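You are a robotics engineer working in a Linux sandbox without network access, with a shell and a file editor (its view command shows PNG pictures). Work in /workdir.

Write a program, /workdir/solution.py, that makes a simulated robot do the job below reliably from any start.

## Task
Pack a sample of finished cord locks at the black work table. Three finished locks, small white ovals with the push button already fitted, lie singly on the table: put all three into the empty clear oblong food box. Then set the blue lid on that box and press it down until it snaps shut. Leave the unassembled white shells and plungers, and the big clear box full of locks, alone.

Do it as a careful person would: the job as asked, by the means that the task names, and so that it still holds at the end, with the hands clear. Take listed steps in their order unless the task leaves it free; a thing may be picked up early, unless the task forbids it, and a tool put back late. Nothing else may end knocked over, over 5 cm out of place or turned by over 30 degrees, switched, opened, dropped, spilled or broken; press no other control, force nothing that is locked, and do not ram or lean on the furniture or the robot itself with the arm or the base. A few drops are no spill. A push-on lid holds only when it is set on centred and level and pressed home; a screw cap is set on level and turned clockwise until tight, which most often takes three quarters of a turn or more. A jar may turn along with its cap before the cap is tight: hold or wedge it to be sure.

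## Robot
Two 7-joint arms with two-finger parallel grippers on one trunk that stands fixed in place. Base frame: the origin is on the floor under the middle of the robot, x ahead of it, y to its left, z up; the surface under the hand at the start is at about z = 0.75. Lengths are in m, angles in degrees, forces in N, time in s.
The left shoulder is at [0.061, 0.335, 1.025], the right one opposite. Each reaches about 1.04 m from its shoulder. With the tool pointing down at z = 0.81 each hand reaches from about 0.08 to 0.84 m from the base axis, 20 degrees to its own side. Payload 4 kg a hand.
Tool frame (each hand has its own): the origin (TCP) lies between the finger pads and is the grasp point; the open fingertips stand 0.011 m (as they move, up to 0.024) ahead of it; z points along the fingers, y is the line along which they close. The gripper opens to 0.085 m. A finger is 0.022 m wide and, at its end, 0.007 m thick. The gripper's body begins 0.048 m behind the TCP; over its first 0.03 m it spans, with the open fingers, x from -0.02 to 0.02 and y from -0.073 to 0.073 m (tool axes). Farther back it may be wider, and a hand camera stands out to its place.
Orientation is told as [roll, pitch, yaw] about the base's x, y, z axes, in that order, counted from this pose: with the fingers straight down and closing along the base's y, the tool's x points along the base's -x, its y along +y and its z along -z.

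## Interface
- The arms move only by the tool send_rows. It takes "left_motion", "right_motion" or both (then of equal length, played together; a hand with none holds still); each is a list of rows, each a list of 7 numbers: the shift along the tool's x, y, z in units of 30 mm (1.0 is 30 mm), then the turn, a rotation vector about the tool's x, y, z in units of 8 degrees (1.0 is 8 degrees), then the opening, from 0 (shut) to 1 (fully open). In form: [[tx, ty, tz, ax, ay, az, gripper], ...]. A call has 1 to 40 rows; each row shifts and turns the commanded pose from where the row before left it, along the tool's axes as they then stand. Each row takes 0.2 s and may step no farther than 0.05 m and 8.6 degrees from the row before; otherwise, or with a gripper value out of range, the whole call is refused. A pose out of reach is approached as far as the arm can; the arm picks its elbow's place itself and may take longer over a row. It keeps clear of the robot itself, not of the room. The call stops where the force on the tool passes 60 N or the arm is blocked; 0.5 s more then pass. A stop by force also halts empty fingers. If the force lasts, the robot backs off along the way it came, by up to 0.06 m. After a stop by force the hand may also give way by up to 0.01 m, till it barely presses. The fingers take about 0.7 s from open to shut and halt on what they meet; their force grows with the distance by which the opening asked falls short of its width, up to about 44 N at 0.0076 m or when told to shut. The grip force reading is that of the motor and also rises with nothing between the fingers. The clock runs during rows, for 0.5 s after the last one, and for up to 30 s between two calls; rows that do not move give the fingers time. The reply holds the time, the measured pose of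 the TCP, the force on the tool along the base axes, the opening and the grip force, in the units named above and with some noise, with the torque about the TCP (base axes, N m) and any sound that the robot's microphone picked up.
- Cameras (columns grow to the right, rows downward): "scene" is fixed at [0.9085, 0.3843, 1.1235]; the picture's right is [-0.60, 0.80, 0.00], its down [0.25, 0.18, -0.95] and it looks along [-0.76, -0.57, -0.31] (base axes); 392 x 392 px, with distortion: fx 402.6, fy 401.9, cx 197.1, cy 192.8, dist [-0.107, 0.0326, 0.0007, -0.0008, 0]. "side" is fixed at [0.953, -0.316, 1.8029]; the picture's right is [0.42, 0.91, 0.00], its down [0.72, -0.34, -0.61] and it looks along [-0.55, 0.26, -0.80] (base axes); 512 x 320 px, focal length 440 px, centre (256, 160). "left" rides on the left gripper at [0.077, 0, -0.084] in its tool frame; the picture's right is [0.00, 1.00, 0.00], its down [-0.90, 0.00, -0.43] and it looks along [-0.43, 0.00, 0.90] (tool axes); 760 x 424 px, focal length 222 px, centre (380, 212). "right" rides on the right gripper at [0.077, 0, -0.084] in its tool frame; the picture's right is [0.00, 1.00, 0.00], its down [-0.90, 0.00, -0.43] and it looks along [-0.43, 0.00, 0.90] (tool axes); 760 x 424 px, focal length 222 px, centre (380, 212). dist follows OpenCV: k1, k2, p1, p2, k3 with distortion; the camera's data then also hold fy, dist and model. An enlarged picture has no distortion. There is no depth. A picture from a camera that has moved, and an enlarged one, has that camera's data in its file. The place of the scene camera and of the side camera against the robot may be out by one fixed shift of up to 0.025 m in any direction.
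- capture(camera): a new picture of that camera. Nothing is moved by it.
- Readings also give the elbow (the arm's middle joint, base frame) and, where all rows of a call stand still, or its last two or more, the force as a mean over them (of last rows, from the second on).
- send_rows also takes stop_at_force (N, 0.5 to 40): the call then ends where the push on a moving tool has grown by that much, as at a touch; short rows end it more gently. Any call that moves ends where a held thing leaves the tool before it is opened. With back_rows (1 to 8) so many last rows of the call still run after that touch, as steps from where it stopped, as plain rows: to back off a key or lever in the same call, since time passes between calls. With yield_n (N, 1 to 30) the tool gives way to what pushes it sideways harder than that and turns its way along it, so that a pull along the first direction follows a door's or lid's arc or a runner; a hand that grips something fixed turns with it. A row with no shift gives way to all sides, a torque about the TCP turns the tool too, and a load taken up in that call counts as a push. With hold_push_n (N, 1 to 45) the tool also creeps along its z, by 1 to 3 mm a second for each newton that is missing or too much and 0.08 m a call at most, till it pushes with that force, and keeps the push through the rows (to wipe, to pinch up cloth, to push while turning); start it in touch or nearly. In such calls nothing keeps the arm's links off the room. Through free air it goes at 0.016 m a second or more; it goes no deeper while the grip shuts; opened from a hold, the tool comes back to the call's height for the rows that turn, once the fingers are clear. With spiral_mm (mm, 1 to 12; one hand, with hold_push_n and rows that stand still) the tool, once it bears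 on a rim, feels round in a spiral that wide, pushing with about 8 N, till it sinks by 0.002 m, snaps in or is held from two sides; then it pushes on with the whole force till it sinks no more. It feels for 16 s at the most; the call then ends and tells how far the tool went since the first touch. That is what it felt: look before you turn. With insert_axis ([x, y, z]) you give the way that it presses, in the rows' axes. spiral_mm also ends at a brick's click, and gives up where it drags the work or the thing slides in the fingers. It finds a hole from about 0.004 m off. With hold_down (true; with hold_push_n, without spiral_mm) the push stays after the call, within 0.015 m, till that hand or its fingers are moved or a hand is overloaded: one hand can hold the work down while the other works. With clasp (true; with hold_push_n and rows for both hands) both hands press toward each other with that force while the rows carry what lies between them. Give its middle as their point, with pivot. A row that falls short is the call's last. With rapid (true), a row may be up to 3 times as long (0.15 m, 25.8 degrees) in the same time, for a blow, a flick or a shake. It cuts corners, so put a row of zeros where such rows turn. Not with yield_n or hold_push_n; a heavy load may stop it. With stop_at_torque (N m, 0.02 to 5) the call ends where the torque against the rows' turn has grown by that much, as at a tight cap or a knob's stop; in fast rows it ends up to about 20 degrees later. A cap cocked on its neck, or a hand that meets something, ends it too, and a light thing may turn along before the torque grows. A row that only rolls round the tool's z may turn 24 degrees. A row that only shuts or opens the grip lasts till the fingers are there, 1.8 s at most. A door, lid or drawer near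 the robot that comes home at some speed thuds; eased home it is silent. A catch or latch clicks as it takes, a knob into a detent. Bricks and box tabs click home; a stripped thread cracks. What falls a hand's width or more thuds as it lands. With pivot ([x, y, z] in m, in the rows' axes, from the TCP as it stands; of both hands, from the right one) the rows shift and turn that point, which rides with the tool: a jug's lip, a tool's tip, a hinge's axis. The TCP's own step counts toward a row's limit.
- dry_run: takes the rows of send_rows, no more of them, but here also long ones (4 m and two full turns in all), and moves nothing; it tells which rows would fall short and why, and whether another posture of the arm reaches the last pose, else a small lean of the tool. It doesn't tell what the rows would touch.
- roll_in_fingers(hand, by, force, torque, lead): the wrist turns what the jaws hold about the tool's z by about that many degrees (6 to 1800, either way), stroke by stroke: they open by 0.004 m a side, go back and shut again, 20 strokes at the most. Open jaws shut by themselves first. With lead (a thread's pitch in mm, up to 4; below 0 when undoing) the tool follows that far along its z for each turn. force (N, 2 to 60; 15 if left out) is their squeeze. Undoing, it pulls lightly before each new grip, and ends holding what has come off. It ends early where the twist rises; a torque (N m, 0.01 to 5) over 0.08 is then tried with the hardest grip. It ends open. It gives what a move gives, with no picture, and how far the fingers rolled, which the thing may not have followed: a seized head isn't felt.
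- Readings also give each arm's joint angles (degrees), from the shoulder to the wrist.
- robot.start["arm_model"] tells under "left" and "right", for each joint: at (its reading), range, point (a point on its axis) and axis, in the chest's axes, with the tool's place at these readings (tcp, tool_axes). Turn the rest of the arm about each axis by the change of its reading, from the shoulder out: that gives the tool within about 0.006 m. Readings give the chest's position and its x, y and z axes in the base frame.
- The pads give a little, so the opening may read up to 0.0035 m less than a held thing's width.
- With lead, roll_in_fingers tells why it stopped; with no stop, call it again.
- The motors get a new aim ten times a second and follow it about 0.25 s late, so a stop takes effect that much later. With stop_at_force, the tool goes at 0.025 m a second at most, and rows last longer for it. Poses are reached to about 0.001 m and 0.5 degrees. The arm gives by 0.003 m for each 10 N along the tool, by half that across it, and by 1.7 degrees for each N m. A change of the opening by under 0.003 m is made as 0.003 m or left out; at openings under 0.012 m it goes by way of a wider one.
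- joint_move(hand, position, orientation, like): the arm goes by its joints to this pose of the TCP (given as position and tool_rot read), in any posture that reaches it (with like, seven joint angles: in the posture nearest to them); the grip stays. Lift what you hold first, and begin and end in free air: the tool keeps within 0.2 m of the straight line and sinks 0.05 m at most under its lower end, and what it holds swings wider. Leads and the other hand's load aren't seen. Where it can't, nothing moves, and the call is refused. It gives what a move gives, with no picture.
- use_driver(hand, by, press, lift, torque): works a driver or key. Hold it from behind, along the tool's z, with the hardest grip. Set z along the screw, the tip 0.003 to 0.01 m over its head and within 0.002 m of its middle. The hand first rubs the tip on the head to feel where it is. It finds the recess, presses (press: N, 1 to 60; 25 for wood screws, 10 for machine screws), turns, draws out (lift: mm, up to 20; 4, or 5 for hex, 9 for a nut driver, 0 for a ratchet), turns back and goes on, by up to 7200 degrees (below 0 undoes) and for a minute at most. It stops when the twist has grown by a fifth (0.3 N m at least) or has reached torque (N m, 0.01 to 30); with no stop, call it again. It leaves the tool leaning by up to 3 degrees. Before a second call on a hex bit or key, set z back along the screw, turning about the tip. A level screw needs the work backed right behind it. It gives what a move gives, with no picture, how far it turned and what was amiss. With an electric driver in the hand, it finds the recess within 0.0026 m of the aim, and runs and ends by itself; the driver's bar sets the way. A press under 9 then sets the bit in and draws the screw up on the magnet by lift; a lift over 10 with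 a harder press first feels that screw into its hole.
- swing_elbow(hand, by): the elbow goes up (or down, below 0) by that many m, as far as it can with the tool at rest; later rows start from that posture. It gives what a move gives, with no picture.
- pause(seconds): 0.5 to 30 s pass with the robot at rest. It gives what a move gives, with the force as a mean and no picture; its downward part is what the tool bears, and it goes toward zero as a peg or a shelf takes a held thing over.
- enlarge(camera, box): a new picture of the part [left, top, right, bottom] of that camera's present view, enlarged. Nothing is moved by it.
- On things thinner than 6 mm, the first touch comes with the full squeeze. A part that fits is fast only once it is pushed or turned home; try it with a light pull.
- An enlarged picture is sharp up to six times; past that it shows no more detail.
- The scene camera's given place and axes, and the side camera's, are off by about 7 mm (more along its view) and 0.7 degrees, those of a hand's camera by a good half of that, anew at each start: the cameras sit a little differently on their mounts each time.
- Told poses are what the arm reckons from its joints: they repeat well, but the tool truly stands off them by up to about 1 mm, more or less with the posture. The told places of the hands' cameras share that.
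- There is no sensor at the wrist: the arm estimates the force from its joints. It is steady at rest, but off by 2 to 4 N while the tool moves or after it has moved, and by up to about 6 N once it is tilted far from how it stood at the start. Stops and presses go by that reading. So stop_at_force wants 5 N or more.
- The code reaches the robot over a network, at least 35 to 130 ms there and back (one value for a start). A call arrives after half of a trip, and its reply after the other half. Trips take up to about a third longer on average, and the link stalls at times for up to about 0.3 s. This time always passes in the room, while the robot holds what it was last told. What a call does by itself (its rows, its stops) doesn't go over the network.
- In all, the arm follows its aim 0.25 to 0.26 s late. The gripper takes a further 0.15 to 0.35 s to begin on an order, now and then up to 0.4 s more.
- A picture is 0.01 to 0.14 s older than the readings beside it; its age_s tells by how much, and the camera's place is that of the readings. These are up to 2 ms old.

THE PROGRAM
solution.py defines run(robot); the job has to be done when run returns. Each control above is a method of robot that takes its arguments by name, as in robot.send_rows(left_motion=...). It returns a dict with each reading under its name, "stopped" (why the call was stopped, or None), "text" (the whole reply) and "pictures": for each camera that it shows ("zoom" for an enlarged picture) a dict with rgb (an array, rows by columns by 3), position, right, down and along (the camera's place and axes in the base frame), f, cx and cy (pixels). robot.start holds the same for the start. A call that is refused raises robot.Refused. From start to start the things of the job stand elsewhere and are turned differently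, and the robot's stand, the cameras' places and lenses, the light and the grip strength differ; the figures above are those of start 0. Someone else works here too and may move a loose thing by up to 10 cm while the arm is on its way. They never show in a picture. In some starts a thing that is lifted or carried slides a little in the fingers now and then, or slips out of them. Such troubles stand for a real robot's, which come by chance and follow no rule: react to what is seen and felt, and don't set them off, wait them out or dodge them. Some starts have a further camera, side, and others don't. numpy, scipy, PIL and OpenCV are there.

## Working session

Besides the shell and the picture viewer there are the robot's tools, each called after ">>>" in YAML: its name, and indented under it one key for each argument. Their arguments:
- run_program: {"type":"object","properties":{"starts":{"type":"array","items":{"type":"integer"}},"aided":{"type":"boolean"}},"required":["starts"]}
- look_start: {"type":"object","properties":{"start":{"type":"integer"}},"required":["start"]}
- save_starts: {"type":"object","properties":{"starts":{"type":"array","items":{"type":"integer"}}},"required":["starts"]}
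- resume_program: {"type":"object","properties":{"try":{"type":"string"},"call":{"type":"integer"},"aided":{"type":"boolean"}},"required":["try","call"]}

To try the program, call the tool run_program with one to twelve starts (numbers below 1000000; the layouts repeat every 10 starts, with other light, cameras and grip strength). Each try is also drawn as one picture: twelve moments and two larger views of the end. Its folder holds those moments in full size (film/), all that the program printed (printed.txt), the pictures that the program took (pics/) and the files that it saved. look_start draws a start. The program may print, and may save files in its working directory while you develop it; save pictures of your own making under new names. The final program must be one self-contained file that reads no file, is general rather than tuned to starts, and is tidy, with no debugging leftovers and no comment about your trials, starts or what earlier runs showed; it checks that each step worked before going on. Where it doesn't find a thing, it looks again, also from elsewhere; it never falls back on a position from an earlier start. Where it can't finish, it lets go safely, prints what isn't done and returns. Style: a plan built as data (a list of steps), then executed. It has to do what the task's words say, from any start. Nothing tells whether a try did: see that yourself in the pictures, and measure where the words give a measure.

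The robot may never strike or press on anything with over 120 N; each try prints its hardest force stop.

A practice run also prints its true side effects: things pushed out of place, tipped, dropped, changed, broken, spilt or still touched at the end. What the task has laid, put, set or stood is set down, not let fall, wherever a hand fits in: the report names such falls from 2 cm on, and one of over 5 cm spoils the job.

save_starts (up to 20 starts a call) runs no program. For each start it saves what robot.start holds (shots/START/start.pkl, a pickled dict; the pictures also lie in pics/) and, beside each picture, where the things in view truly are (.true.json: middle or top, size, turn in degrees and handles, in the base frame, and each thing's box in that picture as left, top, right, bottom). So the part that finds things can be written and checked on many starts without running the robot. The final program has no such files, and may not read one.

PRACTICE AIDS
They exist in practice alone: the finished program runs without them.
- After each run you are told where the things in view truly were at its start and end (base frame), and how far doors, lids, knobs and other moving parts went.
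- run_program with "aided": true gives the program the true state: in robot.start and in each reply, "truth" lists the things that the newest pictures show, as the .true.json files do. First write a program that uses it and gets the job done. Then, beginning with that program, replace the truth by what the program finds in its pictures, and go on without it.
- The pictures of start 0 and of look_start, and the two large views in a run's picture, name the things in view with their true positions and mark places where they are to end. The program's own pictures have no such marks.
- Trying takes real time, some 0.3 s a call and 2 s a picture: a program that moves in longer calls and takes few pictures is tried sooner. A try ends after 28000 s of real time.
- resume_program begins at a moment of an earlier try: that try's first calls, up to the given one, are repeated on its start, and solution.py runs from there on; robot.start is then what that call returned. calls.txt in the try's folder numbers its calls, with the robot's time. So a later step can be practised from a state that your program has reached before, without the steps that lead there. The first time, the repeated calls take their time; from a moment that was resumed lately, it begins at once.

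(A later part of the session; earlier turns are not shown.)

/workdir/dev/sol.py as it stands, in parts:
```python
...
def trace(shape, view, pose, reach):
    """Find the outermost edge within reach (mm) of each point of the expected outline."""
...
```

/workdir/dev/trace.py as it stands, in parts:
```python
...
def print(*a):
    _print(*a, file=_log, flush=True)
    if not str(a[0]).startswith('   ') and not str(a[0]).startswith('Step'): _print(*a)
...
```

>>> run_program:
  starts: [141,144,146,147,148,149]
  aided: true

```text
start 141: the program ran to its end; ended at 261 s after 132 calls; force stops 0; side effects: none; picture: runs/072_start141/film.png
truly, at the start (base frame, m): finished cord lock middle [0.58, 0.08, 0.754], turned 90.0 degrees; lidded box middle [0.461, -0.016, 0.78], turned -81.0 degrees; finished cord lock middle [0.44, -0.18, 0.754], turned 90.0 degrees; finished cord lock middle [0.36, -0.16, 0.754], turned 90.0 degrees; lid middle [0.46, 0.171, 0.763], turned 90.0 degrees; cord lock button middle [0.587, 0.08, 0.754], slid to -0.0 (shut 0.0, open 0.004); cord lock button middle [0.447, -0.18, 0.754], slid to -0.0 (shut 0.0, open 0.004); cord lock button middle [0.367, -0.16, 0.754], slid to -0.0 (shut 0.0, open 0.004); bench scale tare button middle [0.584, -0.135, 0.769], slid to -0.0 (shut 0.0, open 0.002); work lamp middle [0.83, 0.061, 0.978], turned 0.0 degrees; parts scoop middle [0.648, -0.212, 0.771], turned -180.0 degrees; bench scale middle [0.67, -0.08, 0.759], turned -90.0 degrees; spring stock bag middle [0.622, -0.395, 0.761]; work lamp switch middle [0.877, 0.133, 0.772], slid to -0.0 (shut 0.0, open 0.002)
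truly, at the end (base frame, m): finished cord lock middle [0.441, -0.024, 0.758], turned 101.0 degrees; lidded box middle [0.454, -0.003, 0.78], turned -81.0 degrees; finished cord lock middle [0.437, 0.014, 0.758], turned -76.0 degrees; finished cord lock middle [0.471, -0.02, 0.758], turned -76.0 degrees; spring stock bag middle [0.622, -0.395, 0.761]; shell stock bag middle [0.619, -0.501, 0.766]
truly, parts that move: cord lock button slides from 0 (shut) to 4 (open) mm: -0 at the start, -0 to -0 on the way, -0 at the end; bench scale tare button slides from 0 (shut) to 2 (open) mm: -0 at the start, -0 to -0 on the way, -0 at the end; work lamp switch slides from 0 (shut) to 2 (open) mm: -0 at the start, -0 to -0 on the way, -0 at the end
  Setback: it slipped out of the fingers.
  Setback: it slipped out of the fingers.
Done: the locks are in the box and its lid has snapped shut.

start 144: the program ran to its end; ended at 254 s after 132 calls; force stops 0; side effects: none; picture: runs/072_start144/film.png
truly, at the start (base frame, m): finished cord lock middle [0.58, 0.08, 0.754], turned 90.0 degrees; lidded box middle [0.423, -0.042, 0.78], turned 165.0 degrees; finished cord lock middle [0.44, -0.18, 0.754], turned 90.0 degrees; finished cord lock middle [0.36, -0.16, 0.754], turned 90.0 degrees; lid middle [0.46, 0.171, 0.763], turned 90.0 degrees; cord lock button middle [0.587, 0.08, 0.754], slid to -0.0 (shut 0.0, open 0.004); cord lock button middle [0.447, -0.18, 0.754], slid to -0.0 (shut 0.0, open 0.004); cord lock button middle [0.367, -0.16, 0.754], slid to -0.0 (shut 0.0, open 0.004); work lamp middle [0.83, 0.061, 0.978], turned 0.0 degrees; bench scale tare button middle [0.584, -0.135, 0.769], slid to -0.0 (shut 0.0, open 0.002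); bench scale middle [0.67, -0.08, 0.759], turned -90.0 degrees; parts scoop middle [0.648, -0.212, 0.771], turned -180.0 degrees; work lamp switch middle [0.877, 0.133, 0.772], slid to -0.0 (shut 0.0, open 0.002); spring stock bag middle [0.622, -0.395, 0.761]
truly, at the end (base frame, m): finished cord lock middle [0.427, -0.066, 0.758], turned 167.0 degrees; lidded box middle [0.412, -0.046, 0.78], turned 166.0 degrees; finished cord lock middle [0.389, -0.054, 0.758], turned -15.0 degrees; finished cord lock middle [0.433, -0.035, 0.758], turned -18.0 degrees; spring stock bag middle [0.622, -0.395, 0.761]; shell stock bag middle [0.619, -0.501, 0.766]
truly, parts that move: cord lock button slides from 0 (shut) to 4 (open) mm: -0 at the start, -0 to -0 on the way, -0 at the end; bench scale tare button slides from 0 (shut) to 2 (open) mm: -0 at the start, -0 to -0 on the way, -0 at the end; work lamp switch slides from 0 (shut) to 2 (open) mm: -0 at the start, -0 to -0 on the way, -0 at the end
  Setback: it slipped out of the fingers.
  Setback: it slipped out of the fingers.
Done: the locks are in the box and its lid has snapped shut.

start 146: the program ran to its end; ended at 197 s after 100 calls; force stops 0; side effects: none; picture: runs/072_start146/film.png
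truly, at the start (base frame, m): finished cord lock middle [0.63, 0.08, 0.754], turned 90.0 degrees; lidded box middle [0.446, -0.041, 0.78], turned -46.0 degrees; finished cord lock middle [0.49, -0.18, 0.754], turned 90.0 degrees; finished cord lock middle [0.41, -0.16, 0.754], turned 90.0 degrees; lid middle [0.51, 0.171, 0.763], turned 90.0 degrees; cord lock button middle [0.417, -0.16, 0.754], slid to -0.0 (shut 0.0, open 0.004); cord lock button middle [0.497, -0.18, 0.754], slid to -0.0 (shut 0.0, open 0.004); cord lock button middle [0.637, 0.08, 0.754], slid to -0.0 (shut 0.0, open 0.004); bench scale tare button middle [0.634, -0.135, 0.769], slid to -0.0 (shut 0.0, open 0.002); parts scoop middle [0.698, -0.212, 0.771], turned -180.0 degrees
truly, at the end (base frame, m): finished cord lock middle [0.434, -0.059, 0.758], turned 135.0 degrees; lidded box middle [0.431, -0.035, 0.78], turned -46.0 degrees; finished cord lock middle [0.407, -0.03, 0.758], turned -39.0 degrees; finished cord lock middle [0.455, -0.039, 0.758], turned -46.0 degrees; spring stock bag middle [0.672, -0.395, 0.761]
truly, parts that move: cord lock button slides from 0 (shut) to 4 (open) mm: -0 at the start, -0 to -0 on the way, -0 at the end; bench scale tare button slides from 0 (shut) to 2 (open) mm: -0 at the start, -0 to -0 on the way, -0 at the end; work lamp switch slides from 0 (shut) to 2 (open) mm: -0 at the start, -0 to -0 on the way, -0 at the end
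Done: the locks are in the box and its lid has snapped shut.

start 147: the program ran to its end; ended at 237 s after 116 calls; force stops 0; side effects: none; picture: runs/072_start147/film.png
truly, at the start (base frame, m): finished cord lock middle [0.58, 0.08, 0.754], turned 90.0 degrees; lidded box middle [0.395, -0.053, 0.78], turned -170.0 degrees; finished cord lock middle [0.44, -0.18, 0.754], turned 90.0 degrees; finished cord lock middle [0.36, -0.16, 0.754], turned 90.0 degrees; lid middle [0.46, 0.17, 0.763], turned 90.0 degrees; cord lock button middle [0.447, -0.18, 0.754], slid to -0.0 (shut 0.0, open 0.004); cord lock button middle [0.367, -0.16, 0.754], slid to -0.0 (shut 0.0, open 0.004); cord lock button middle [0.587, 0.08, 0.754], slid to -0.0 (shut 0.0, open 0.004); bench scale tare button middle [0.584, -0.135, 0.769], slid to -0.0 (shut 0.0, open 0.002); parts scoop middle [0.648, -0.212, 0.771], turned 180.0 degrees; bench scale middle [0.67, -0.08, 0.759], turned -90.0 degrees; spring stock bag middle [0.622, -0.395, 0.761]
truly, at the end (base frame, m): finished cord lock middle [0.421, -0.057, 0.758], turned -169.0 degrees; lidded box middle [0.398, -0.047, 0.78], turned -169.0 degrees; finished cord lock middle [0.383, -0.063, 0.758], turned 11.0 degrees; finished cord lock middle [0.414, -0.026, 0.758], turned 21.0 degrees; spring stock bag middle [0.622, -0.395, 0.761]; shell stock bag middle [0.619, -0.502, 0.766]; lid middle [0.398, -0.047, 0.809], turned 11.0 degrees
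truly, parts that move: cord lock button slides from 0 (shut) to 4 (open) mm: -0 at the start, -0 to -0 on the way, -0 at the end; bench scale tare button slides from 0 (shut) to 2 (open) mm: -0 at the start, -0 to -0 on the way, -0 at the end; work lamp switch slides from 0 (shut) to 2 (open) mm: -0 at the start, -0 to -0 on the way, -0 at the end
  Setback: it slipped out of the fingers.
Done: the locks are in the box and its lid has snapped shut.

start 148: the program ran to its end; ended at 243 s after 119 calls; force stops 0; side effects: none; picture: runs/072_start148/film.png
truly, at the start (base frame, m): finished cord lock middle [0.63, 0.08, 0.754], turned 90.0 degrees; lidded box middle [0.508, -0.061, 0.78], turned 166.0 degrees; finished cord lock middle [0.49, -0.18, 0.754], turned 90.0 degrees; finished cord lock middle [0.41, -0.16, 0.754], turned 90.0 degrees; lid middle [0.51, 0.171, 0.763], turned 90.0 degrees; cord lock button middle [0.637, 0.08, 0.754], slid to -0.0 (shut 0.0, open 0.004); cord lock button middle [0.417, -0.16, 0.754], slid to -0.0 (shut 0.0, open 0.004); cord lock button middle [0.497, -0.18, 0.754], slid to -0.0 (shut 0.0, open 0.004); bench scale tare button middle [0.634, -0.135, 0.769], slid to -0.0 (shut 0.0, open 0.002); work lamp middle [0.88, 0.061, 0.978], turned 0.0 degrees
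truly, at the end (base frame, m): finished cord lock middle [0.518, -0.074, 0.758], turned 166.0 degrees; lidded box middle [0.502, -0.053, 0.78], turned 166.0 degrees; finished cord lock middle [0.524, -0.041, 0.758], turned -18.0 degrees; finished cord lock middle [0.479, -0.061, 0.758], turned -14.0 degrees; spring stock bag middle [0.672, -0.395, 0.761]
truly, parts that move: cord lock button slides from 0 (shut) to 4 (open) mm: -0 at the start, -0 to -0 on the way, -0 at the end; bench scale tare button slides from 0 (shut) to 2 (open) mm: -0 at the start, -0 to -0 on the way, -0 at the end; work lamp switch slides from 0 (shut) to 2 (open) mm: -0 at the start, -0 to -0 on the way, -0 at the end
  Setback: the fingers missed the lid's ridge.
Done: the locks are in the box and its lid has snapped shut.

start 149: the program ran to its end; ended at 210 s after 108 calls; force stops 0; side effects: none; picture: runs/072_start149/film.png
truly, at the start (base frame, m): finished cord lock middle [0.58, 0.13, 0.754], turned 90.0 degrees; lidded box middle [0.334, 0.009, 0.78], turned 25.0 degrees; finished cord lock middle [0.44, -0.13, 0.754], turned 90.0 degrees; finished cord lock middle [0.36, -0.11, 0.754], turned 90.0 degrees; cord lock button middle [0.447, -0.13, 0.754], slid to -0.0 (shut 0.0, open 0.004); cord lock button middle [0.367, -0.11, 0.754], slid to -0.0 (shut 0.0, open 0.004); bench scale tare button middle [0.584, -0.085, 0.769], slid to -0.0 (shut 0.0, open 0.002); lid middle [0.46, 0.22, 0.763], turned 90.0 degrees; parts scoop middle [0.648, -0.162, 0.771], turned 180.0 degrees; bench scale middle [0.67, -0.03, 0.759], turned -90.0 degrees; cord lock button middle [0.587, 0.13, 0.754], slid to -0.0 (shut 0.0, open 0.004); spring stock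 bag middle [0.622, -0.345, 0.761]
truly, at the end (base frame, m): finished cord lock middle [0.36, 0.013, 0.758], turned -155.0 degrees; lidded box middle [0.336, 0.018, 0.78], turned 26.0 degrees; finished cord lock middle [0.351, 0.042, 0.758], turned 27.0 degrees; finished cord lock middle [0.323, -0.002, 0.758], turned 26.0 degrees; shell stock bag middle [0.619, -0.452, 0.766]; spring stock bag middle [0.622, -0.345, 0.761]; scorched reject shell middle [0.565, -0.62, 0.754], turned 125.0 degrees; plastic tub middle [0.655, -0.55, 0.793], turned 90.0 degrees
truly, parts that move: cord lock button slides from 0 (shut) to 4 (open) mm: -0 at the start, -0 to -0 on the way, -0 at the end; bench scale tare button slides from 0 (shut) to 2 (open) mm: -0 at the start, -0 to -0 on the way, -0 at the end; work lamp switch slides from 0 (shut) to 2 (open) mm: -0 at the start, -0 to -0 on the way, -0 at the end
Done: the locks are in the box and its lid has snapped shut.
```

```bash
cd /workdir && for s in 141 144 147 148; do echo "=================== $s"; sed -n '/Step: set the lid/,/Step: press/p' runs/072_start$s/trace.txt | grep -v "^     fit" | sed -e 's/ J \[.*//' | cut -c1-260; done
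```

```text
=================== 141
Step: set the lid on the box.
    t162.6 l n25 [0.3991, 0.1372, 1.0048] [-0.1, -0.4, 19.9] F [-0.3, 0.2, -0.4] w 0.0853   
    t165.7 l n12 [0.3995, 0.2229, 0.9131] [0.5, 0.0, 89.9] F [-1.1, 0.8, 0.4] w 0.0853   
    t167.5 l n6 [0.5209, 0.2225, 0.9138] [-0.1, -0.1, 90.3] F [-1.0, -0.1, -1.0] w 0.0853   
   lid [0.4596 0.1703 0.7559] yaw -89.8 roll 0.3 pitch -3.3 [('lidded b', [0.46, -0.008, 0.78], -81.0, 0), ('lid', [0.46, 0.171, 0.763], 90.0, 3)]
    t169.3 l n6 [0.4161, 0.1751, 0.8713] [-0.4, 3.4, 90.1] F [-0.7, 0.2, -0.7] w 0.0259   
    t173.8 l n20 [0.4163, 0.1732, 0.8053] [-0.3, 3.4, 90.1] F [-1.0, -0.1, -0.1] w 0.0259 {'stop_at_force': 6.0}  
   felt 0.4 mm short t 173.8 [0.4163 0.1732 0.8053] [-1.0, -0.1, -0.1]
   see_lid 1 rel [ 0.      0.     -0.0118] yaw 0.2 roll 0.0 pitch 0.2 world [0.4594 0.1703 0.7558] yaw -89.7 roll 0.3 pitch -3.2 guess [0.4596 0.1703 0.7559] yaw -89.8 roll 0.3 pitch -3.3 [('lid', [0.46, 0.171, 0.763], 90.0, 3)]
    t176.4 l n10 [0.4166, 0.1727, 0.7912] [-0.5, 3.4, 90.2] F [-1.1, 1.4, 4.9] w 0.0259 {'stop_at_force': 6.0}  
   felt 1.8 mm short t 176.4 [0.4166 0.1727 0.7912] [-1.1, 1.4, 4.9]
    t178.0 l n3 [0.4176, 0.1714, 0.792] [-0.7, 3.4, 90.1] F [-1.2, 0.2, 5.0] w 0.0119   
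   grip 0.000 -> 0.0119 38.1 [-1.2, 0.2, 5.0]
    t179.3 l n10 [0.4165, 0.171, 0.8332] [-0.1, 1.7, 90.1] F [-2.4, -0.2, 0.4] w 0.0  stopped in row 5 (left hand): the held thing left the tool; the comman 
  Setback: it slipped out of the fingers.
    t180.8 l n3 [0.4168, 0.1709, 0.8333] [-0.1, 1.7, 90.1] F [-2.4, -0.6, 0.8] w 0.0119   
   grip 0.012 -> 0.0119 0.1 [-2.4, -0.6, 0.8]
    t182.2 l n4 [0.416, 0.1711, 0.8715] [-0.1, 1.7, 90.1] F [-0.7, 0.1, -0.2] w 0.0119   
    t183.7 l n5 [0.3991, 0.2218, 0.9405] [0.0, -0.2, 90.1] F [-2.2, -0.2, -0.3] w 0.085   
    t185.5 l n6 [0.5202, 0.2228, 0.9411] [0.0, 0.2, 90.1] F [-1.0, 0.0, -0.5] w 0.085   
   lid [0.4545 0.1698 0.756 ] yaw -90.1 roll 0.3 pitch -3.4 [('lidded b', [0.46, -0.008, 0.78], -81.0, 0), ('lid', [0.455, 0.17, 0.763], 90.0, 3)]
    t187.4 l n6 [0.3942, 0.2227, 0.9014] [0.0, 0.2, 90.1] F [-0.2, 0.2, 0.6] w 0.085   
    t189.2 l n6 [0.5148, 0.2213, 0.9007] [0.1, -0.3, 89.6] F [-1.3, 0.2, -0.7] w 0.085   
   lid [0.4545 0.1701 0.7556] yaw -90.2 roll -0.2 pitch -3.3 [('lidded b', [0.46, -0.008, 0.78], -81.0, 0), ('lid', [0.455, 0.17, 0.763], 90.0, 3)]
    t190.8 l n5 [0.4122, 0.1743, 0.8718] [0.1, 3.1, 90.1] F [0.0, -1.6, -0.5] w 0.0256   
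    t195.4 l n20 [0.4116, 0.1735, 0.8058] [0.1, 3.5, 89.5] F [-0.5, -0.5, -1.1] w 0.0256 {'stop_at_force': 6.0}  
   felt 0.5 mm short t 195.4 [0.4116 0.1735 0.8058] [-0.5, -0.5, -1.1]
   see_lid 1 rel [ 0.      0.0002 -0.0118] yaw 0.5 roll 0.3 pitch 0.4 world [0.4544 0.1701 0.756 ] yaw -90.0 roll 0.2 pitch -3.1 guess [0.4545 0.1701 0.7556] yaw -90.2 roll -0.2 pitch -3.3 [('lid', [0.455, 0.17, 0.763], 90.0, 3)]
    t198.0 l n10 [0.412, 0.1719, 0.7916] [-0.4, 3.4, 90.0] F [-0.5, -1.4, 2.2] w 0.0256 {'stop_at_force': 6.0}  
   felt 1.9 mm short t 198.0 [0.412  0.1719 0.7916] [-0.5, -1.4, 2.2]
    t199.6 l n3 [0.4124, 0.1714, 0.7923] [-0.4, 2.9, 90.4] F [-1.1, -0.3, 3.4] w 0.0119   
   grip 0.000 -> 0.0119 37.7 [-1.1, -0.3, 3.4]
    t201.0 l n10 [0.4104, 0.1835, 0.8394] [-0.1, 1.8, 90.0] F [-1.8, 0.7, -0.9] w 0.0  stopped in row 5 (left hand): the held thing left the tool; the comman 
  Setback: it slipped out of the fingers.
    t202.5 l n3 [0.4104, 0.1836, 0.8391] [0.0, 1.8, 90.0] F [-1.2, 0.5, -0.5] w 0.0119   
   grip 0.012 -> 0.0119 0.1 [-1.2, 0.5, -0.5]
    t203.9 l n4 [0.41, 0.1828, 0.8712] [0.0, 1.8, 90.0] F [-0.6, -0.4, -0.3] w 0.0119   
    t205.4 l n5 [0.394, 0.2351, 0.947] [0.1, 0.2, 89.9] F [-0.4, -0.2, -1.0] w 0.0853   
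    t207.0 l n5 [0.5133, 0.2356, 0.9467] [-0.2, -0.3, 89.9] F [-0.7, -0.5, 0.5] w 0.0853   
   lid [0.448  0.1726 0.7556] yaw -90.1 roll 0.3 pitch -3.3 [('lidded b', [0.46, -0.008, 0.78], -81.0, 0), ('lid', [0.448, 0.173, 0.763], 90.0, 3)]
    t208.9 l n6 [0.388, 0.2249, 0.9015] [0.0, 0.2, 89.9] F [-0.4, -0.4, -0.9] w 0.0853   
    t210.7 l n6 [0.5082, 0.2256, 0.9008] [0.0, 0.2, 89.9] F [-1.3, -0.7, -1.2] w 0.0853   
   lid [0.448  0.1727 0.7558] yaw -90.1 roll 0.4 pitch -3.4 [('lidded b', [0.46, -0.008, 0.78], -81.0, 0), ('lid', [0.448, 0.173, 0.763], 90.0, 3)]
    t212.3 l n5 [0.4053, 0.177, 0.8714] [-0.4, 2.8, 90.0] F [-0.1, -0.5, -0.4] w 0.0256   
    t216.9 l n20 [0.4044, 0.1756, 0.8057] [-0.5, 3.3, 90.0] F [-1.5, 0.3, -0.5] w 0.0256 {'stop_at_force': 6.0}  
   felt 0.6 mm short t 216.9 [0.4044 0.1756 0.8057] [-1.5, 0.3, -0.5]
   see_lid 1 rel [ 0.      0.0001 -0.0125] yaw -0.0 roll -0.1 pitch 0.0 world [0.4478 0.1727 0.7556] yaw -90.0 roll 0.4 pitch -3.3 guess [0.448  0.1727 0.7558] yaw -90.1 roll 0.4 pitch -3.4 [('lid', [0.448, 0.173, 0.763], 90.0, 3)]
    t219.5 l n10 [0.405, 0.1751, 0.7911] [-0.2, 3.4, 90.0] F [-1.7, 0.2, 4.1] w 0.0256 {'stop_at_force': 6.0}  
   felt 1.9 mm short t 219.5 [0.405  0.1751 0.7911] [-1.7, 0.2, 4.1]
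    t221.0 l n3 [0.4054, 0.1744, 0.7917] [-0.6, 3.4, 89.9] F [-1.0, -0.3, 6.2] w 0.0119   
   grip 0.000 -> 0.0119 37.9 [-1.0, -0.3, 6.2]
    t223.6 l n10 [0.4044, 0.1728, 0.875] [0.5, 0.1, 90.1] F [-0.2, -1.8, -0.7] w 0.0119   
    t225.5 l n7 [0.4267, 0.022, 0.8776] [-0.2, 0.2, 99.0] F [-0.2, -0.4, -0.2] w 0.0119   
   box [ 0.4591 -0.0081  0.8118] yaw 99.0 roll 0.0 pitch -0.0 [('lidded b', [0.46, -0.008, 0.78], -81.0, 0)]
   see_lid 1 rel [-0.0003 -0.0006 -0.0018] yaw 0.1 roll -2.4 pitch 0.2 world [0.4685 0.0288 0.8379] yaw -80.9 roll -2.2 pitch -0.0 guess [0.4691 0.0286 0.8397] yaw -81.0 roll 0.2 pitch -0.2 [('lid', [0.469, 0.029, 0.846], 99.0, 2)]
    t227.0 l n4 [0.4288, -0.0211, 0.8868] [5.7, -3.3, 98.5] F [-1.0, 0.2, -1.0] w 0.0119   
    t228.2 l n3 [0.4286, -0.0205, 0.8744] [5.8, -3.5, 99.0] F [-1.4, 0.4, -0.6] w 0.0119   
    t236.7 l n40 [0.4095, -0.0092, 0.8439] [-2.6, 0.0, 98.7] F [0.6, -0.3, -0.1] w 0.0119 {'stop_at_force': 6.0}  
    t238.3 l n3 [0.4095, -0.0092, 0.8439] [-2.6, 0.0, 98.6] F [0.7, -0.2, 0.3] w 0.0256   
   grip 0.026 -> 0.0256 0.0 [0.7, -0.2, 0.3]
    t239.6 l n4 [0.4094, -0.009, 0.8919] [-2.6, 0.0, 98.7] F [-1.5, -0.6, -0.1] w 0.0256   
    t241.2 l n5 [0.3869, 0.0409, 0.9529] [0.1, 0.2, 98.5] F [-0.4, -1.2, 0.4] w 0.0853   
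    t242.8 l n5 [0.5052, 0.0592, 0.9534] [0.2, 0.2, 98.5] F [-1.7, 0.5, 0.3] w 0.0853   
   lid [ 0.4524 -0.0025  0.8029] yaw -81.0 roll 0.3 pitch -0.0 [('lidded b', [0.453, -0.003, 0.78], -81.0, 0), ('lid', [0.453, -0.003, 0.811], 99.0, 0)]
Step: press the lid shut.
=================== 144
Step: set the lid on the box.
    t150.3 l n10 [0.3968, 0.1378, 1.0062] [0.2, 0.0, 20.3] F [0.5, 0.4, 0.2] w 0.0848   
    t153.4 l n12 [0.4007, 0.2207, 0.9131] [0.0, 0.1, 90.0] F [1.6, -0.3, -0.1] w 0.0848   
    t155.1 l n5 [0.5202, 0.2202, 0.9123] [0.0, 0.0, 89.9] F [1.2, 0.4, -1.0] w 0.0848   
   lid [0.4601 0.1698 0.7558] yaw -89.9 roll 0.1 pitch -3.5 [('lidded b', [0.42, -0.041, 0.78], 165.0, 0), ('lid', [0.46, 0.171, 0.763], 90.0, 3)]
    t156.9 l n6 [0.4169, 0.1744, 0.8715] [-0.3, 3.3, 90.0] F [1.6, 0.0, 0.2] w 0.026   
    t161.5 l n20 [0.4174, 0.1732, 0.8053] [0.1, 3.8, 90.1] F [0.5, 1.1, 0.3] w 0.026 {'stop_at_force': 6.0}  
   felt 0.6 mm short t 161.5 [0.4174 0.1732 0.8053] [0.5, 1.1, 0.3]
   see_lid 1 rel [-0.0001 -0.0001 -0.0116] yaw 0.1 roll 0.1 pitch 0.6 world [0.46   0.1701 0.7557] yaw -89.8 roll -0.0 pitch -3.2 guess [0.4601 0.1698 0.7558] yaw -89.9 roll 0.1 pitch -3.5 [('lid', [0.46, 0.171, 0.763], 90.0, 3)]
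    t164.2 l n10 [0.4173, 0.1717, 0.7916] [0.2, 3.1, 90.6] F [0.9, 1.2, 2.6] w 0.026 {'stop_at_force': 6.0}  
   felt 1.9 mm short t 164.2 [0.4173 0.1717 0.7916] [0.9, 1.2, 2.6]
    t165.9 l n3 [0.4174, 0.1712, 0.7919] [0.0, 3.1, 90.6] F [-0.1, 0.4, 4.7] w 0.012   
   grip 0.000 -> 0.012 33.5 [-0.1, 0.4, 4.7]
    t168.5 l n10 [0.4171, 0.1704, 0.8756] [0.2, 0.2, 90.1] F [1.5, 0.5, -0.8] w 0.012   
    t169.8 l n13 [0.3971, 0.082, 0.8755] [-0.2, -0.3, 117.2] F [0.8, 0.7, -0.4] w 0.0  stopped in row 5 (left hand): the held thing left the tool; the comman 
  Setback: it slipped out of the fingers.
    t171.4 l n3 [0.3967, 0.0819, 0.8754] [-0.1, -0.3, 117.1] F [0.8, -0.1, 0.1] w 0.012   
   grip 0.012 -> 0.012 0.1 [0.8, -0.1, 0.1]
    t173.2 l n6 [0.3572, 0.1197, 0.9838] [-0.1, 0.2, 117.2] F [1.3, 0.5, 0.6] w 0.0848   
    t175.1 l n6 [0.4647, 0.175, 0.9826] [0.0, -0.5, 117.1] F [0.7, -0.6, -0.3] w 0.0848   
   lid [0.4401 0.1201 0.7558] yaw -71.2 roll 0.1 pitch -3.5 [('lidded b', [0.42, -0.041, 0.78], 165.0, 0), ('lid', [0.44, 0.121, 0.763], 109.0, 3)]
    t176.9 l n6 [0.3657, 0.1481, 0.9015] [-0.2, 0.2, 108.9] F [1.6, 0.4, 0.3] w 0.0848   
    t178.8 l n6 [0.4806, 0.1873, 0.8996] [0.2, 0.2, 108.8] F [0.6, -0.3, 0.7] w 0.0848   
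   lid [0.4401 0.1201 0.7561] yaw -71.3 roll 0.1 pitch -3.6 [('lidded b', [0.42, -0.041, 0.78], 165.0, 0), ('lid', [0.44, 0.121, 0.763], 109.0, 3)]
    t180.5 l n5 [0.397, 0.1116, 0.8721] [-0.2, 3.6, 108.7] F [1.9, 1.1, -0.7] w 0.0264   
    t185.1 l n20 [0.398, 0.1088, 0.8061] [-0.1, 3.6, 108.7] F [0.8, 0.2, 0.4] w 0.0264 {'stop_at_force': 6.0}  
   felt 0.8 mm short t 185.1 [0.398  0.1088 0.8061] [0.8, 0.2, 0.4]
   see_lid 1 rel [-0.0006  0.0005 -0.0123] yaw 0.1 roll -0.1 pitch 0.3 world [0.4399 0.1203 0.7559] yaw -71.2 roll -0.0 pitch -3.3 guess [0.4401 0.1201 0.7561] yaw -71.3 roll 0.1 pitch -3.6 [('lid', [0.44, 0.121, 0.763], 109.0, 3)]
    t187.7 l n10 [0.3987, 0.1081, 0.7914] [0.1, 3.2, 108.7] F [0.8, 1.5, 4.2] w 0.0264 {'stop_at_force': 6.0}  
   felt 1.5 mm short t 187.7 [0.3987 0.1081 0.7914] [0.8, 1.5, 4.2]
    t189.3 l n3 [0.3992, 0.1072, 0.792] [-0.1, 3.3, 108.7] F [-0.5, -0.4, 6.9] w 0.012   
   grip 0.000 -> 0.012 33.5 [-0.5, -0.4, 6.9]
    t190.6 l n10 [0.3997, 0.1074, 0.8365] [0.2, 1.4, 108.7] F [1.0, 0.1, 0.6] w 0.0  stopped in row 5 (left hand): the held thing left the tool; the comman 
  Setback: it slipped out of the fingers.
    t192.2 l n3 [0.3995, 0.1075, 0.8361] [0.3, 1.3, 108.7] F [1.8, -0.4, 0.4] w 0.012   
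   grip 0.012 -> 0.012 0.1 [1.8, -0.4, 0.4]
    t193.6 l n4 [0.3992, 0.1074, 0.8715] [0.3, 1.4, 108.6] F [0.6, 0.7, -0.7] w 0.012   
    t195.6 l n5 [0.3663, 0.1489, 0.9433] [0.0, -0.1, 108.7] F [0.9, 1.0, 0.0] w 0.0853   
    t197.5 l n6 [0.4799, 0.1886, 0.9441] [0.0, -0.1, 108.7] F [1.4, -0.1, 0.7] w 0.0853   
   lid [0.4346 0.1172 0.7557] yaw -72.6 roll 0.2 pitch -3.5 [('lidded b', [0.42, -0.041, 0.78], 165.0, 0), ('lid', [0.434, 0.118, 0.763], 107.0, 3)]
    t199.4 l n6 [0.3617, 0.1471, 0.9014] [-0.2, 0.1, 107.6] F [1.0, 0.0, 0.5] w 0.0853   
    t201.1 l n5 [0.4756, 0.1834, 0.9005] [0.0, 0.1, 107.1] F [2.0, 0.3, -1.2] w 0.0853   
   lid [0.4345 0.1172 0.7558] yaw -72.6 roll 0.3 pitch -3.5 [('lidded b', [0.42, -0.041, 0.78], 165.0, 0), ('lid', [0.434, 0.118, 0.763], 107.0, 3)]
    t202.8 l n5 [0.3916, 0.1092, 0.8717] [-0.3, 3.7, 107.6] F [0.6, 0.5, 0.1] w 0.026   
    t207.3 l n20 [0.3927, 0.1078, 0.8056] [-0.3, 3.6, 107.6] F [0.9, -0.5, 0.9] w 0.0256 {'stop_at_force': 6.0}  
   felt 0.6 mm short t 207.3 [0.3927 0.1078 0.8056] [0.9, -0.5, 0.9]
   see_lid 1 rel [ 0.0004 -0.0005 -0.0124] yaw -0.1 roll -0.2 pitch 0.3 world [0.4343 0.1173 0.7555] yaw -72.5 roll 0.1 pitch -3.3 guess [0.4345 0.1172 0.7558] yaw -72.6 roll 0.3 pitch -3.5 [('lid', [0.434, 0.118, 0.763], 107.0, 3)]
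    t210.0 l n10 [0.3926, 0.1063, 0.7912] [-0.1, 3.3, 107.1] F [0.3, 0.1, 4.0] w 0.026 {'stop_at_force': 6.0}  
   felt 1.8 mm short t 210.0 [0.3926 0.1063 0.7912] [0.3, 0.1, 4.0]
    t211.8 l n3 [0.393, 0.1062, 0.7916] [-0.3, 3.4, 107.1] F [0.5, 0.8, 5.6] w 0.012   
   grip 0.000 -> 0.012 33.8 [0.5, 0.8, 5.6]
    t214.3 l n10 [0.3939, 0.1031, 0.876] [0.5, -0.3, 107.6] F [1.4, -0.1, 0.3] w 0.012   
    t216.9 l n10 [0.3791, -0.059, 0.8766] [-0.1, 0.3, 165.2] F [0.3, -0.1, -0.3] w 0.012   
   box [ 0.4201 -0.0416  0.8115] yaw 165.4 roll -0.0 pitch 0.0 [('lidded b', [0.42, -0.041, 0.78], 165.0, 0)]
   see_lid 1 rel [-0.0005 -0.0007  0.0001] yaw -0.4 roll -0.1 pitch -0.6 world [ 0.3896 -0.0182  0.8388] yaw -15.2 roll 0.0 pitch -0.9 guess [ 0.3902 -0.0176  0.8387] yaw -14.8 roll 0.1 pitch -0.3 [('lid', [0.389, -0.018, 0.847], 165.0, 1)]
    t218.5 l n4 [0.4224, -0.0722, 0.8857] [8.0, -4.2, 165.6] F [2.1, 0.5, -0.4] w 0.012   
    t219.7 l n3 [0.4206, -0.0745, 0.8736] [7.9, -4.2, 165.6] F [0.7, 1.0, -0.4] w 0.012   
    t228.2 l n40 [0.4012, -0.0864, 0.8442] [0.0, -0.5, 165.8] F [1.0, 1.3, 1.2] w 0.012 {'stop_at_force': 6.0}  
    t229.8 l n3 [0.4012, -0.0863, 0.8442] [0.0, -0.5, 165.8] F [1.0, 1.2, 1.5] w 0.026   
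   grip 0.026 -> 0.026 0.1 [1.0, 1.2, 1.5]
    t231.2 l n4 [0.4017, -0.0867, 0.8907] [0.0, -0.5, 165.8] F [0.7, 0.9, 0.2] w 0.026   
    t232.7 l n5 [0.3468, -0.0908, 0.9522] [-0.1, 0.0, 165.5] F [1.1, 0.1, -0.1] w 0.0853   
    t234.4 l n5 [0.3756, 0.025, 0.9515] [-0.2, 0.0, 165.8] F [0.1, -0.1, -0.1] w 0.0853   
   lid [ 0.4112 -0.0455  0.803 ] yaw -13.9 roll 0.2 pitch -0.1 [('lidded b', [0.411, -0.045, 0.78], 166.0, 0), ('lid', [0.411, -0.045, 0.811], 166.0, 0)]
Step: press the lid shut.
=================== 147
Step: set the lid on the box.
    t154.0 l n13 [0.3992, 0.1363, 1.0056] [0.1, 0.0, 20.1] F [-0.7, 1.3, -0.2] w 0.0846   
    t157.2 l n12 [0.3992, 0.2206, 0.9135] [0.2, -0.1, 91.1] F [-1.5, -0.6, 1.0] w 0.0846   
    t159.2 l n6 [0.5196, 0.2231, 0.9121] [-0.1, 0.2, 91.5] F [-2.0, 0.9, 1.0] w 0.0846   
   lid [0.4604 0.1707 0.7555] yaw -90.1 roll -0.1 pitch -3.2 [('lidded b', [0.391, -0.054, 0.78], -170.0, 0), ('lid', [0.46, 0.17, 0.763], 90.0, 3)]
    t161.0 l n5 [0.4174, 0.1751, 0.8709] [0.1, 3.2, 89.8] F [-1.9, -0.1, 0.6] w 0.0265   
    t165.6 l n20 [0.4178, 0.1747, 0.805] [0.1, 3.2, 89.8] F [-0.1, -1.1, -0.8] w 0.0265 {'stop_at_force': 6.0}  
   felt 1.2 mm short t 165.6 [0.4178 0.1747 0.805 ] [-0.1, -1.1, -0.8]
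   see_lid 1 rel [ 0.0013 -0.0005 -0.0112] yaw 0.1 roll 0.1 pitch -0.0 world [0.46   0.1705 0.7559] yaw -90.1 roll -0.0 pitch -3.2 guess [0.4604 0.1707 0.7555] yaw -90.1 roll -0.1 pitch -3.2 [('lid', [0.46, 0.17, 0.763], 90.0, 3)]
    t168.2 l n10 [0.4169, 0.1725, 0.7919] [0.1, 3.2, 89.8] F [-1.2, 3.1, 1.3] w 0.0265 {'stop_at_force': 6.0} stopped in row 9 (left hand): the force on the tool changed by as much 
   felt 2.1 mm short t 168.2 [0.4169 0.1725 0.7919] [-1.2, 3.1, 1.3]
    t170.0 l n3 [0.4169, 0.1725, 0.7925] [0.0, 3.3, 89.8] F [-1.2, 2.6, 2.0] w 0.0121   
   grip 0.000 -> 0.0121 28.6 [-1.2, 2.6, 2.0]
    t171.6 l n10 [0.4164, 0.1711, 0.8453] [0.2, 1.3, 89.9] F [-1.8, 1.1, 1.3] w 0.0  stopped in row 6 (left hand): the held thing left the tool; the comman 
  Setback: it slipped out of the fingers.
    t173.2 l n3 [0.4167, 0.1711, 0.8454] [0.2, 1.3, 89.9] F [-1.7, 1.0, 1.3] w 0.0121   
   grip 0.012 -> 0.0121 0.1 [-1.7, 1.0, 1.3]
    t174.6 l n4 [0.4167, 0.1713, 0.8705] [0.2, 1.3, 89.9] F [-1.7, 0.0, -0.8] w 0.0121   
    t176.2 l n5 [0.3996, 0.2212, 0.9519] [0.0, 0.2, 89.8] F [-1.6, 0.0, -0.2] w 0.085   
    t178.2 l n6 [0.5203, 0.2226, 0.9524] [0.0, -0.2, 89.8] F [-1.8, 0.5, 0.9] w 0.0846   
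   lid [0.4467 0.1695 0.7553] yaw -90.6 roll 0.4 pitch -3.2 [('lidded b', [0.391, -0.054, 0.78], -170.0, 0), ('lid', [0.446, 0.169, 0.763], 89.0, 3)]
    t180.2 l n6 [0.3876, 0.2214, 0.9006] [-0.1, -0.2, 89.8] F [-0.3, 1.6, 1.4] w 0.085   
    t182.2 l n6 [0.5085, 0.22, 0.8998] [0.1, 0.3, 89.3] F [-0.7, 1.4, 1.0] w 0.0846   
   lid [0.4466 0.1693 0.7557] yaw -90.6 roll -0.3 pitch -3.3 [('lidded b', [0.391, -0.054, 0.78], -170.0, 0), ('lid', [0.446, 0.169, 0.763], 89.0, 3)]
    t184.0 l n5 [0.4041, 0.1743, 0.8711] [0.0, 3.2, 89.5] F [-1.6, 0.1, -1.0] w 0.0261   
    t188.7 l n20 [0.4034, 0.1725, 0.8058] [0.7, 3.5, 89.4] F [-1.2, 0.1, 1.1] w 0.0261 {'stop_at_force': 6.0}  
   felt 0.7 mm short t 188.7 [0.4034 0.1725 0.8058] [-1.2, 0.1, 1.1]
   see_lid 1 rel [ 0.0001  0.0012 -0.0114] yaw 0.1 roll 0.5 pitch 0.3 world [0.4467 0.1689 0.756 ] yaw -90.6 roll -0.3 pitch -3.2 guess [0.4466 0.1693 0.7557] yaw -90.6 roll -0.3 pitch -3.3 [('lid', [0.446, 0.169, 0.763], 89.0, 3)]
    t191.4 l n10 [0.4045, 0.1716, 0.7913] [-0.1, 3.2, 89.4] F [-0.7, 1.4, 3.4] w 0.0261 {'stop_at_force': 6.0}  
   felt 1.3 mm short t 191.4 [0.4045 0.1716 0.7913] [-0.7, 1.4, 3.4]
    t193.2 l n3 [0.4044, 0.1712, 0.7916] [-0.1, 3.0, 89.4] F [-1.4, 0.4, 4.8] w 0.0121   
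   grip 0.000 -> 0.0121 28.8 [-1.4, 0.4, 4.8]
    t195.9 l n10 [0.4038, 0.1696, 0.876] [0.3, 0.1, 89.4] F [-0.7, 0.2, -0.4] w 0.0121   
    t199.1 l n13 [0.4204, -0.0199, 0.8759] [0.1, -0.1, 10.2] F [-1.4, 0.4, 1.0] w 0.0121   
   box [ 0.391  -0.0526  0.8112] yaw 10.1 roll 0.0 pitch 0.0 [('lidded b', [0.391, -0.054, 0.78], -170.0, 0)]
   see_lid 1 rel [0.0009 0.0001 0.0015] yaw -0.4 roll 1.9 pitch -0.4 world [ 0.4272 -0.0622  0.8393] yaw -170.2 roll 1.8 pitch -0.3 guess [ 0.428  -0.0619  0.8378] yaw -169.8 roll -0.1 pitch 0.1 [('lid', [0.427, -0.062, 0.848], 10.0, 2)]
    t200.9 l n4 [0.3791, -0.0244, 0.8865] [9.8, -4.1, 10.0] F [-1.8, 1.0, 1.3] w 0.0121   
    t202.1 l n3 [0.3783, -0.0241, 0.8731] [10.0, -3.7, 10.0] F [-2.6, 0.3, 1.0] w 0.0121   
    t210.7 l n40 [0.3896, -0.0039, 0.8452] [1.8, -0.3, 10.9] F [-1.8, -0.5, 1.2] w 0.0121 {'stop_at_force': 6.0}  
    t212.4 l n3 [0.3899, -0.004, 0.8451] [1.8, -0.4, 10.9] F [-1.7, 0.8, 1.1] w 0.0261   
   grip 0.026 -> 0.0261 0.1 [-1.7, 0.8, 1.1]
    t213.8 l n4 [0.3903, -0.004, 0.8905] [1.8, -0.4, 10.9] F [-1.6, 1.3, -1.3] w 0.0261   
    t215.4 l n5 [0.4372, 0.0238, 0.9511] [0.1, -0.1, 10.8] F [-1.5, 0.2, 0.0] w 0.085   
    t217.4 l n6 [0.4601, -0.0951, 0.9505] [0.2, -0.1, 10.8] F [-0.5, 0.8, -0.7] w 0.085   
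   lid [ 0.3975 -0.0447  0.8028] yaw -169.1 roll -0.2 pitch 0.2 [('lidded b', [0.397, -0.045, 0.78], -169.0, 0), ('lid', [0.397, -0.045, 0.811], 11.0, 0)]
Step: press the lid shut.
=================== 148
Step: set the lid on the box.
    t155.6 l n10 [0.3978, 0.1372, 1.0055] [-0.1, -0.2, 20.1] F [1.3, 0.6, -0.9] w 0.0852   
    t158.8 l n12 [0.4498, 0.2198, 0.9123] [0.1, 0.0, 89.7] F [0.9, 1.1, 0.4] w 0.0852   
    t160.7 l n6 [0.5714, 0.2184, 0.9113] [0.2, 0.1, 90.2] F [-0.1, 1.3, 0.3] w 0.0852   
   lid [0.5117 0.1695 0.7554] yaw -90.2 roll 0.2 pitch -3.5 [('lidded b', [0.505, -0.06, 0.78], 166.0, 0), ('lid', [0.51, 0.171, 0.763], 90.0, 3)]
    t162.4 l n5 [0.4683, 0.1753, 0.8704] [-0.4, 3.2, 89.8] F [0.0, 1.6, 0.9] w 0.0264   
    t167.0 l n20 [0.4685, 0.1728, 0.8048] [0.2, 3.3, 89.9] F [0.8, 0.5, 0.3] w 0.0264 {'stop_at_force': 6.0}  
   felt 0.4 mm short t 167.0 [0.4685 0.1728 0.8048] [0.8, 0.5, 0.3]
   see_lid 1 rel [ 0.0003  0.0004 -0.0117] yaw -0.1 roll 0.1 pitch -0.1 world [0.5116 0.1695 0.755 ] yaw -90.2 roll -0.1 pitch -3.4 guess [0.5117 0.1695 0.7554] yaw -90.2 roll 0.2 pitch -3.5 [('lid', [0.51, 0.171, 0.763], 90.0, 3)]
    t169.4 l n10 [0.469, 0.1721, 0.7916] [0.0, 3.6, 89.5] F [1.2, 1.2, 1.4] w 0.0264 {'stop_at_force': 6.0} stopped in row 9 (left hand): the force on the tool changed by as much 
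   felt 2.6 mm short t 169.4 [0.469  0.1721 0.7916] [1.2, 1.2, 1.4]
    t171.4 l n3 [0.4695, 0.1716, 0.7939] [-0.1, 3.6, 89.5] F [0.9, 0.3, 4.4] w 0.0   
   grip 0.000 -> 0.0 30.2 [0.9, 0.3, 4.4]
    t173.4 l n3 [0.4695, 0.1719, 0.7943] [0.0, 3.6, 89.5] F [0.8, 0.9, 1.0] w 0.026   
   grip 0.026 -> 0.026 0.0 [0.8, 0.9, 1.0]
    t174.8 l n7 [0.469, 0.1714, 0.7932] [0.1, 3.6, 89.5] F [0.6, 2.3, 1.1] w 0.026 {'stop_at_force': 6.0} stopped in row 4 (left hand): the force on the tool changed by as much 
   felt 5.2 mm short t 174.8 [0.469  0.1714 0.7932] [0.6, 2.3, 1.1]
    t176.6 l n3 [0.4693, 0.1715, 0.7942] [0.0, 3.6, 89.5] F [1.1, 1.1, 3.1] w 0.0   
   grip 0.000 -> 0.0 30.0 [1.1, 1.1, 3.1]
    t178.6 l n3 [0.4689, 0.1717, 0.7926] [0.0, 3.6, 90.0] F [0.1, 1.0, 0.7] w 0.026   
   grip 0.026 -> 0.026 0.1 [0.1, 1.0, 0.7]
  Setback: the fingers missed the lid's ridge.
    t180.2 l n3 [0.4689, 0.1717, 0.7926] [0.0, 3.6, 90.0] F [0.1, 1.2, 0.7] w 0.0379   
   grip 0.038 -> 0.0379 0.1 [0.1, 1.2, 0.7]
    t182.0 l n6 [0.4692, 0.1717, 0.8705] [0.0, 3.6, 90.0] F [1.1, 1.0, 1.1] w 0.0379   
    t183.3 l n4 [0.4519, 0.2211, 0.9002] [0.2, -0.3, 89.5] F [1.3, -0.2, -0.2] w 0.0848   
    t185.1 l n5 [0.5711, 0.2202, 0.9007] [0.1, 0.3, 90.0] F [0.9, 1.7, 0.2] w 0.0848   
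   lid [0.5085 0.1681 0.7554] yaw -93.0 roll 0.0 pitch -3.5 [('lidded b', [0.505, -0.06, 0.78], 166.0, 0), ('lid', [0.507, 0.169, 0.763], 87.0, 3)]
    t187.0 l n6 [0.451, 0.2229, 0.901] [-0.3, -0.3, 87.1] F [1.0, 1.6, 0.3] w 0.0848   
    t188.7 l n5 [0.5704, 0.2151, 0.9] [0.2, -0.1, 87.0] F [-0.5, 1.2, 0.3] w 0.0848   
   lid [0.5084 0.1678 0.7555] yaw -93.0 roll 0.2 pitch -3.5 [('lidded b', [0.505, -0.06, 0.78], 166.0, 0), ('lid', [0.507, 0.169, 0.763], 87.0, 3)]
    t190.8 l n4 [0.5507, 0.1712, 0.8708] [-0.2, 3.7, 87.0] F [0.1, 2.9, 1.0] w 0.026   
    t195.4 l n20 [0.5507, 0.1682, 0.8055] [-0.2, 3.7, 87.0] F [0.3, 0.7, -0.1] w 0.026 {'stop_at_force': 6.0}  
   felt 0.7 mm short t 195.4 [0.5507 0.1682 0.8055] [0.3, 0.7, -0.1]
   see_lid -1 rel [-0.0013  0.0005 -0.0122] yaw -0.1 roll 0.1 pitch 0.4 world [0.5085 0.1685 0.7551] yaw -93.1 roll 0.3 pitch -3.3 guess [0.5084 0.1678 0.7555] yaw -93.0 roll 0.2 pitch -3.5 [('lid', [0.507, 0.169, 0.763], 87.0, 3)]
    t198.1 l n10 [0.5523, 0.1676, 0.7911] [-0.1, 3.2, 87.0] F [0.5, 2.9, 4.2] w 0.026 {'stop_at_force': 6.0}  
   felt 2.2 mm short t 198.1 [0.5523 0.1676 0.7911] [0.5, 2.9, 4.2]
    t199.9 l n3 [0.5518, 0.167, 0.7917] [-0.1, 3.3, 87.0] F [2.4, 1.4, 5.9] w 0.012   
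   grip 0.000 -> 0.012 40.3 [2.4, 1.4, 5.9]
    t202.6 l n10 [0.5503, 0.1666, 0.874] [-0.3, 0.0, 86.6] F [0.6, 2.4, -0.7] w 0.012   
    t205.9 l n13 [0.48, -0.0248, 0.8762] [-0.2, 0.0, 165.6] F [0.8, 1.7, -0.9] w 0.012   
   box [ 0.5066 -0.0609  0.8108] yaw 165.5 roll -0.0 pitch 0.0 [('lidded b', [0.505, -0.06, 0.78], 166.0, 0)]
   see_lid -1 rel [ 0.0005 -0.0011  0.0005] yaw -0.5 roll -0.7 pitch 0.0 world [ 0.4696 -0.0674  0.8386] yaw -14.9 roll -0.5 pitch 0.0 guess [ 0.4694 -0.0661  0.8381] yaw -14.4 roll 0.2 pitch -0.0 [('lid', [0.469, -0.066, 0.849], 166.0, 1)]
    t207.6 l n4 [0.521, -0.0332, 0.8855] [-8.9, -3.4, 166.0] F [0.5, 1.0, -0.3] w 0.012   
    t208.8 l n3 [0.5213, -0.0314, 0.8737] [-8.5, -3.3, 166.5] F [0.7, 0.8, -1.6] w 0.012   
    t217.4 l n40 [0.5107, -0.0107, 0.8434] [-1.0, -0.1, 165.9] F [1.2, 1.9, 0.3] w 0.012 {'stop_at_force': 6.0}  
    t219.0 l n3 [0.5108, -0.0107, 0.8434] [-1.0, -0.1, 165.9] F [1.3, 1.9, 0.5] w 0.026   
   grip 0.026 -> 0.026 0.1 [1.3, 1.9, 0.5]
    t220.4 l n4 [0.5109, -0.011, 0.8906] [-1.0, -0.1, 165.9] F [-0.3, 2.1, 0.9] w 0.026   
    t222.2 l n6 [0.4361, -0.0974, 0.9503] [0.2, -0.1, 166.0] F [0.1, 1.9, 0.7] w 0.0852   
    t223.9 l n5 [0.4655, 0.0189, 0.9504] [-0.1, 0.3, 165.9] F [0.6, 1.4, 0.5] w 0.0852   
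   lid [ 0.5012 -0.0517  0.8023] yaw -14.6 roll 0.2 pitch -0.1 [('lidded b', [0.5, -0.051, 0.78], 166.0, 0), ('lid', [0.5, -0.051, 0.811], 166.0, 0)]
Step: press the lid shut.
```

```bash
cd /workdir && cat > dev/pinchstat.py <<'EOF'
import glob, re, collections, sys
rows = []
for f in sorted(glob.glob("runs/*/trace.txt")):
    run = int(f.split("/")[1][:3])
    if run < 38: continue
    L = [l for l in open(f) if not l.startswith("     fit")]
    lidz = None
    for i, l in enumerate(L):
        m = re.search(r"see_lid .* world \[([^\]]*)\] yaw \S+ roll (\S+) pitch (\S+)", l)
        if m: lidz = float(m[1].split()[2]); roll = float(m[2]); pitch = float(m[3])
        m = re.match(r"   grip 0.000 -> (\S+) (\S+) \[(.*)\]", l)
        if m and "felt" in L[i-2] and lidz:
            stopped = "stopped in row" in L[i-3]
            w = float(m[1]); fz = float(m[3].split(",")[2])
            short = float(re.search(r"felt (\S+)", L[i-2])[1])
            z0 = float(re.search(r"\[([^\]]*)\]", L[i-2])[1].split()[2])
            z1 = float(re.search(r"\[([^\]]*)\]", L[i-1])[1].split(",")[2])
            nxt = "".join(L[i+1:i+8])
            where = "table" if lidz < 0.76 else ("level on box" if abs(roll) < 3 and abs(pitch) < 3 else "leaning")
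            res = "miss" if not 0.008 < w < 0.015 else ("dropped" if "DROPPED" in nxt else "slip" if "slipped" in nxt else "held")
            rows.append((where, stopped, res, f, short, z0, z1, fz, w))
c = collections.Counter(r[:3] for r in rows)
for k in sorted(c): print(k, c[k])
for r in rows:
    if r[0] == "table" and (r[1] or r[2] in ("miss",)): print(r)
EOF
python3 dev/pinchstat.py
```

```text
('leaning', False, 'dropped') 14
('leaning', False, 'held') 52
('leaning', False, 'miss') 42
('leaning', False, 'slip') 7
('level on box', False, 'held') 20
('table', False, 'dropped') 21
('table', False, 'held') 23
('table', False, 'slip') 10
('table', True, 'dropped') 5
('table', True, 'held') 2
('table', True, 'miss') 3
('table', True, 'slip') 2
('table', True, 'slip', 'runs/039_start67/trace.txt', 2.1, 0.7916, 0.7924, 0.3, 0.0119)
('table', True, 'dropped', 'runs/040_start63/trace.txt', 2.8, 0.7919, 0.7924, 1.5, 0.0119)
('table', True, 'dropped', 'runs/040_start69/trace.txt', 2.1, 0.7914, 0.7922, 1.3, 0.012)
('table', True, 'miss', 'runs/040_start69/trace.txt', 2.9, 0.7916, 0.7937, 3.5, 0.0)
('table', True, 'dropped', 'runs/040_start69/trace.txt', 3.7, 0.7915, 0.792, 1.3, 0.012)
('table', True, 'dropped', 'runs/048_start62/trace.txt', 1.6, 0.7915, 0.7922, 1.2, 0.012)
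('table', True, 'dropped', 'runs/048_start64/trace.txt', 2.0, 0.7918, 0.7924, 3.4, 0.0119)
('table', True, 'held', 'runs/056_start5/trace.txt', 1.5, 0.7914, 0.7917, 2.7, 0.0121)
('table', True, 'held', 'runs/057_start6/trace.txt', 2.2, 0.7918, 0.7924, 2.9, 0.012)
('table', True, 'slip', 'runs/072_start147/trace.txt', 2.1, 0.7919, 0.7925, 2.0, 0.0121)
('table', True, 'miss', 'runs/072_start148/trace.txt', 2.6, 0.7916, 0.7939, 4.4, 0.0)
('table', True, 'miss', 'runs/072_start148/trace.txt', 5.2, 0.7932, 0.7942, 3.1, 0.0)
```

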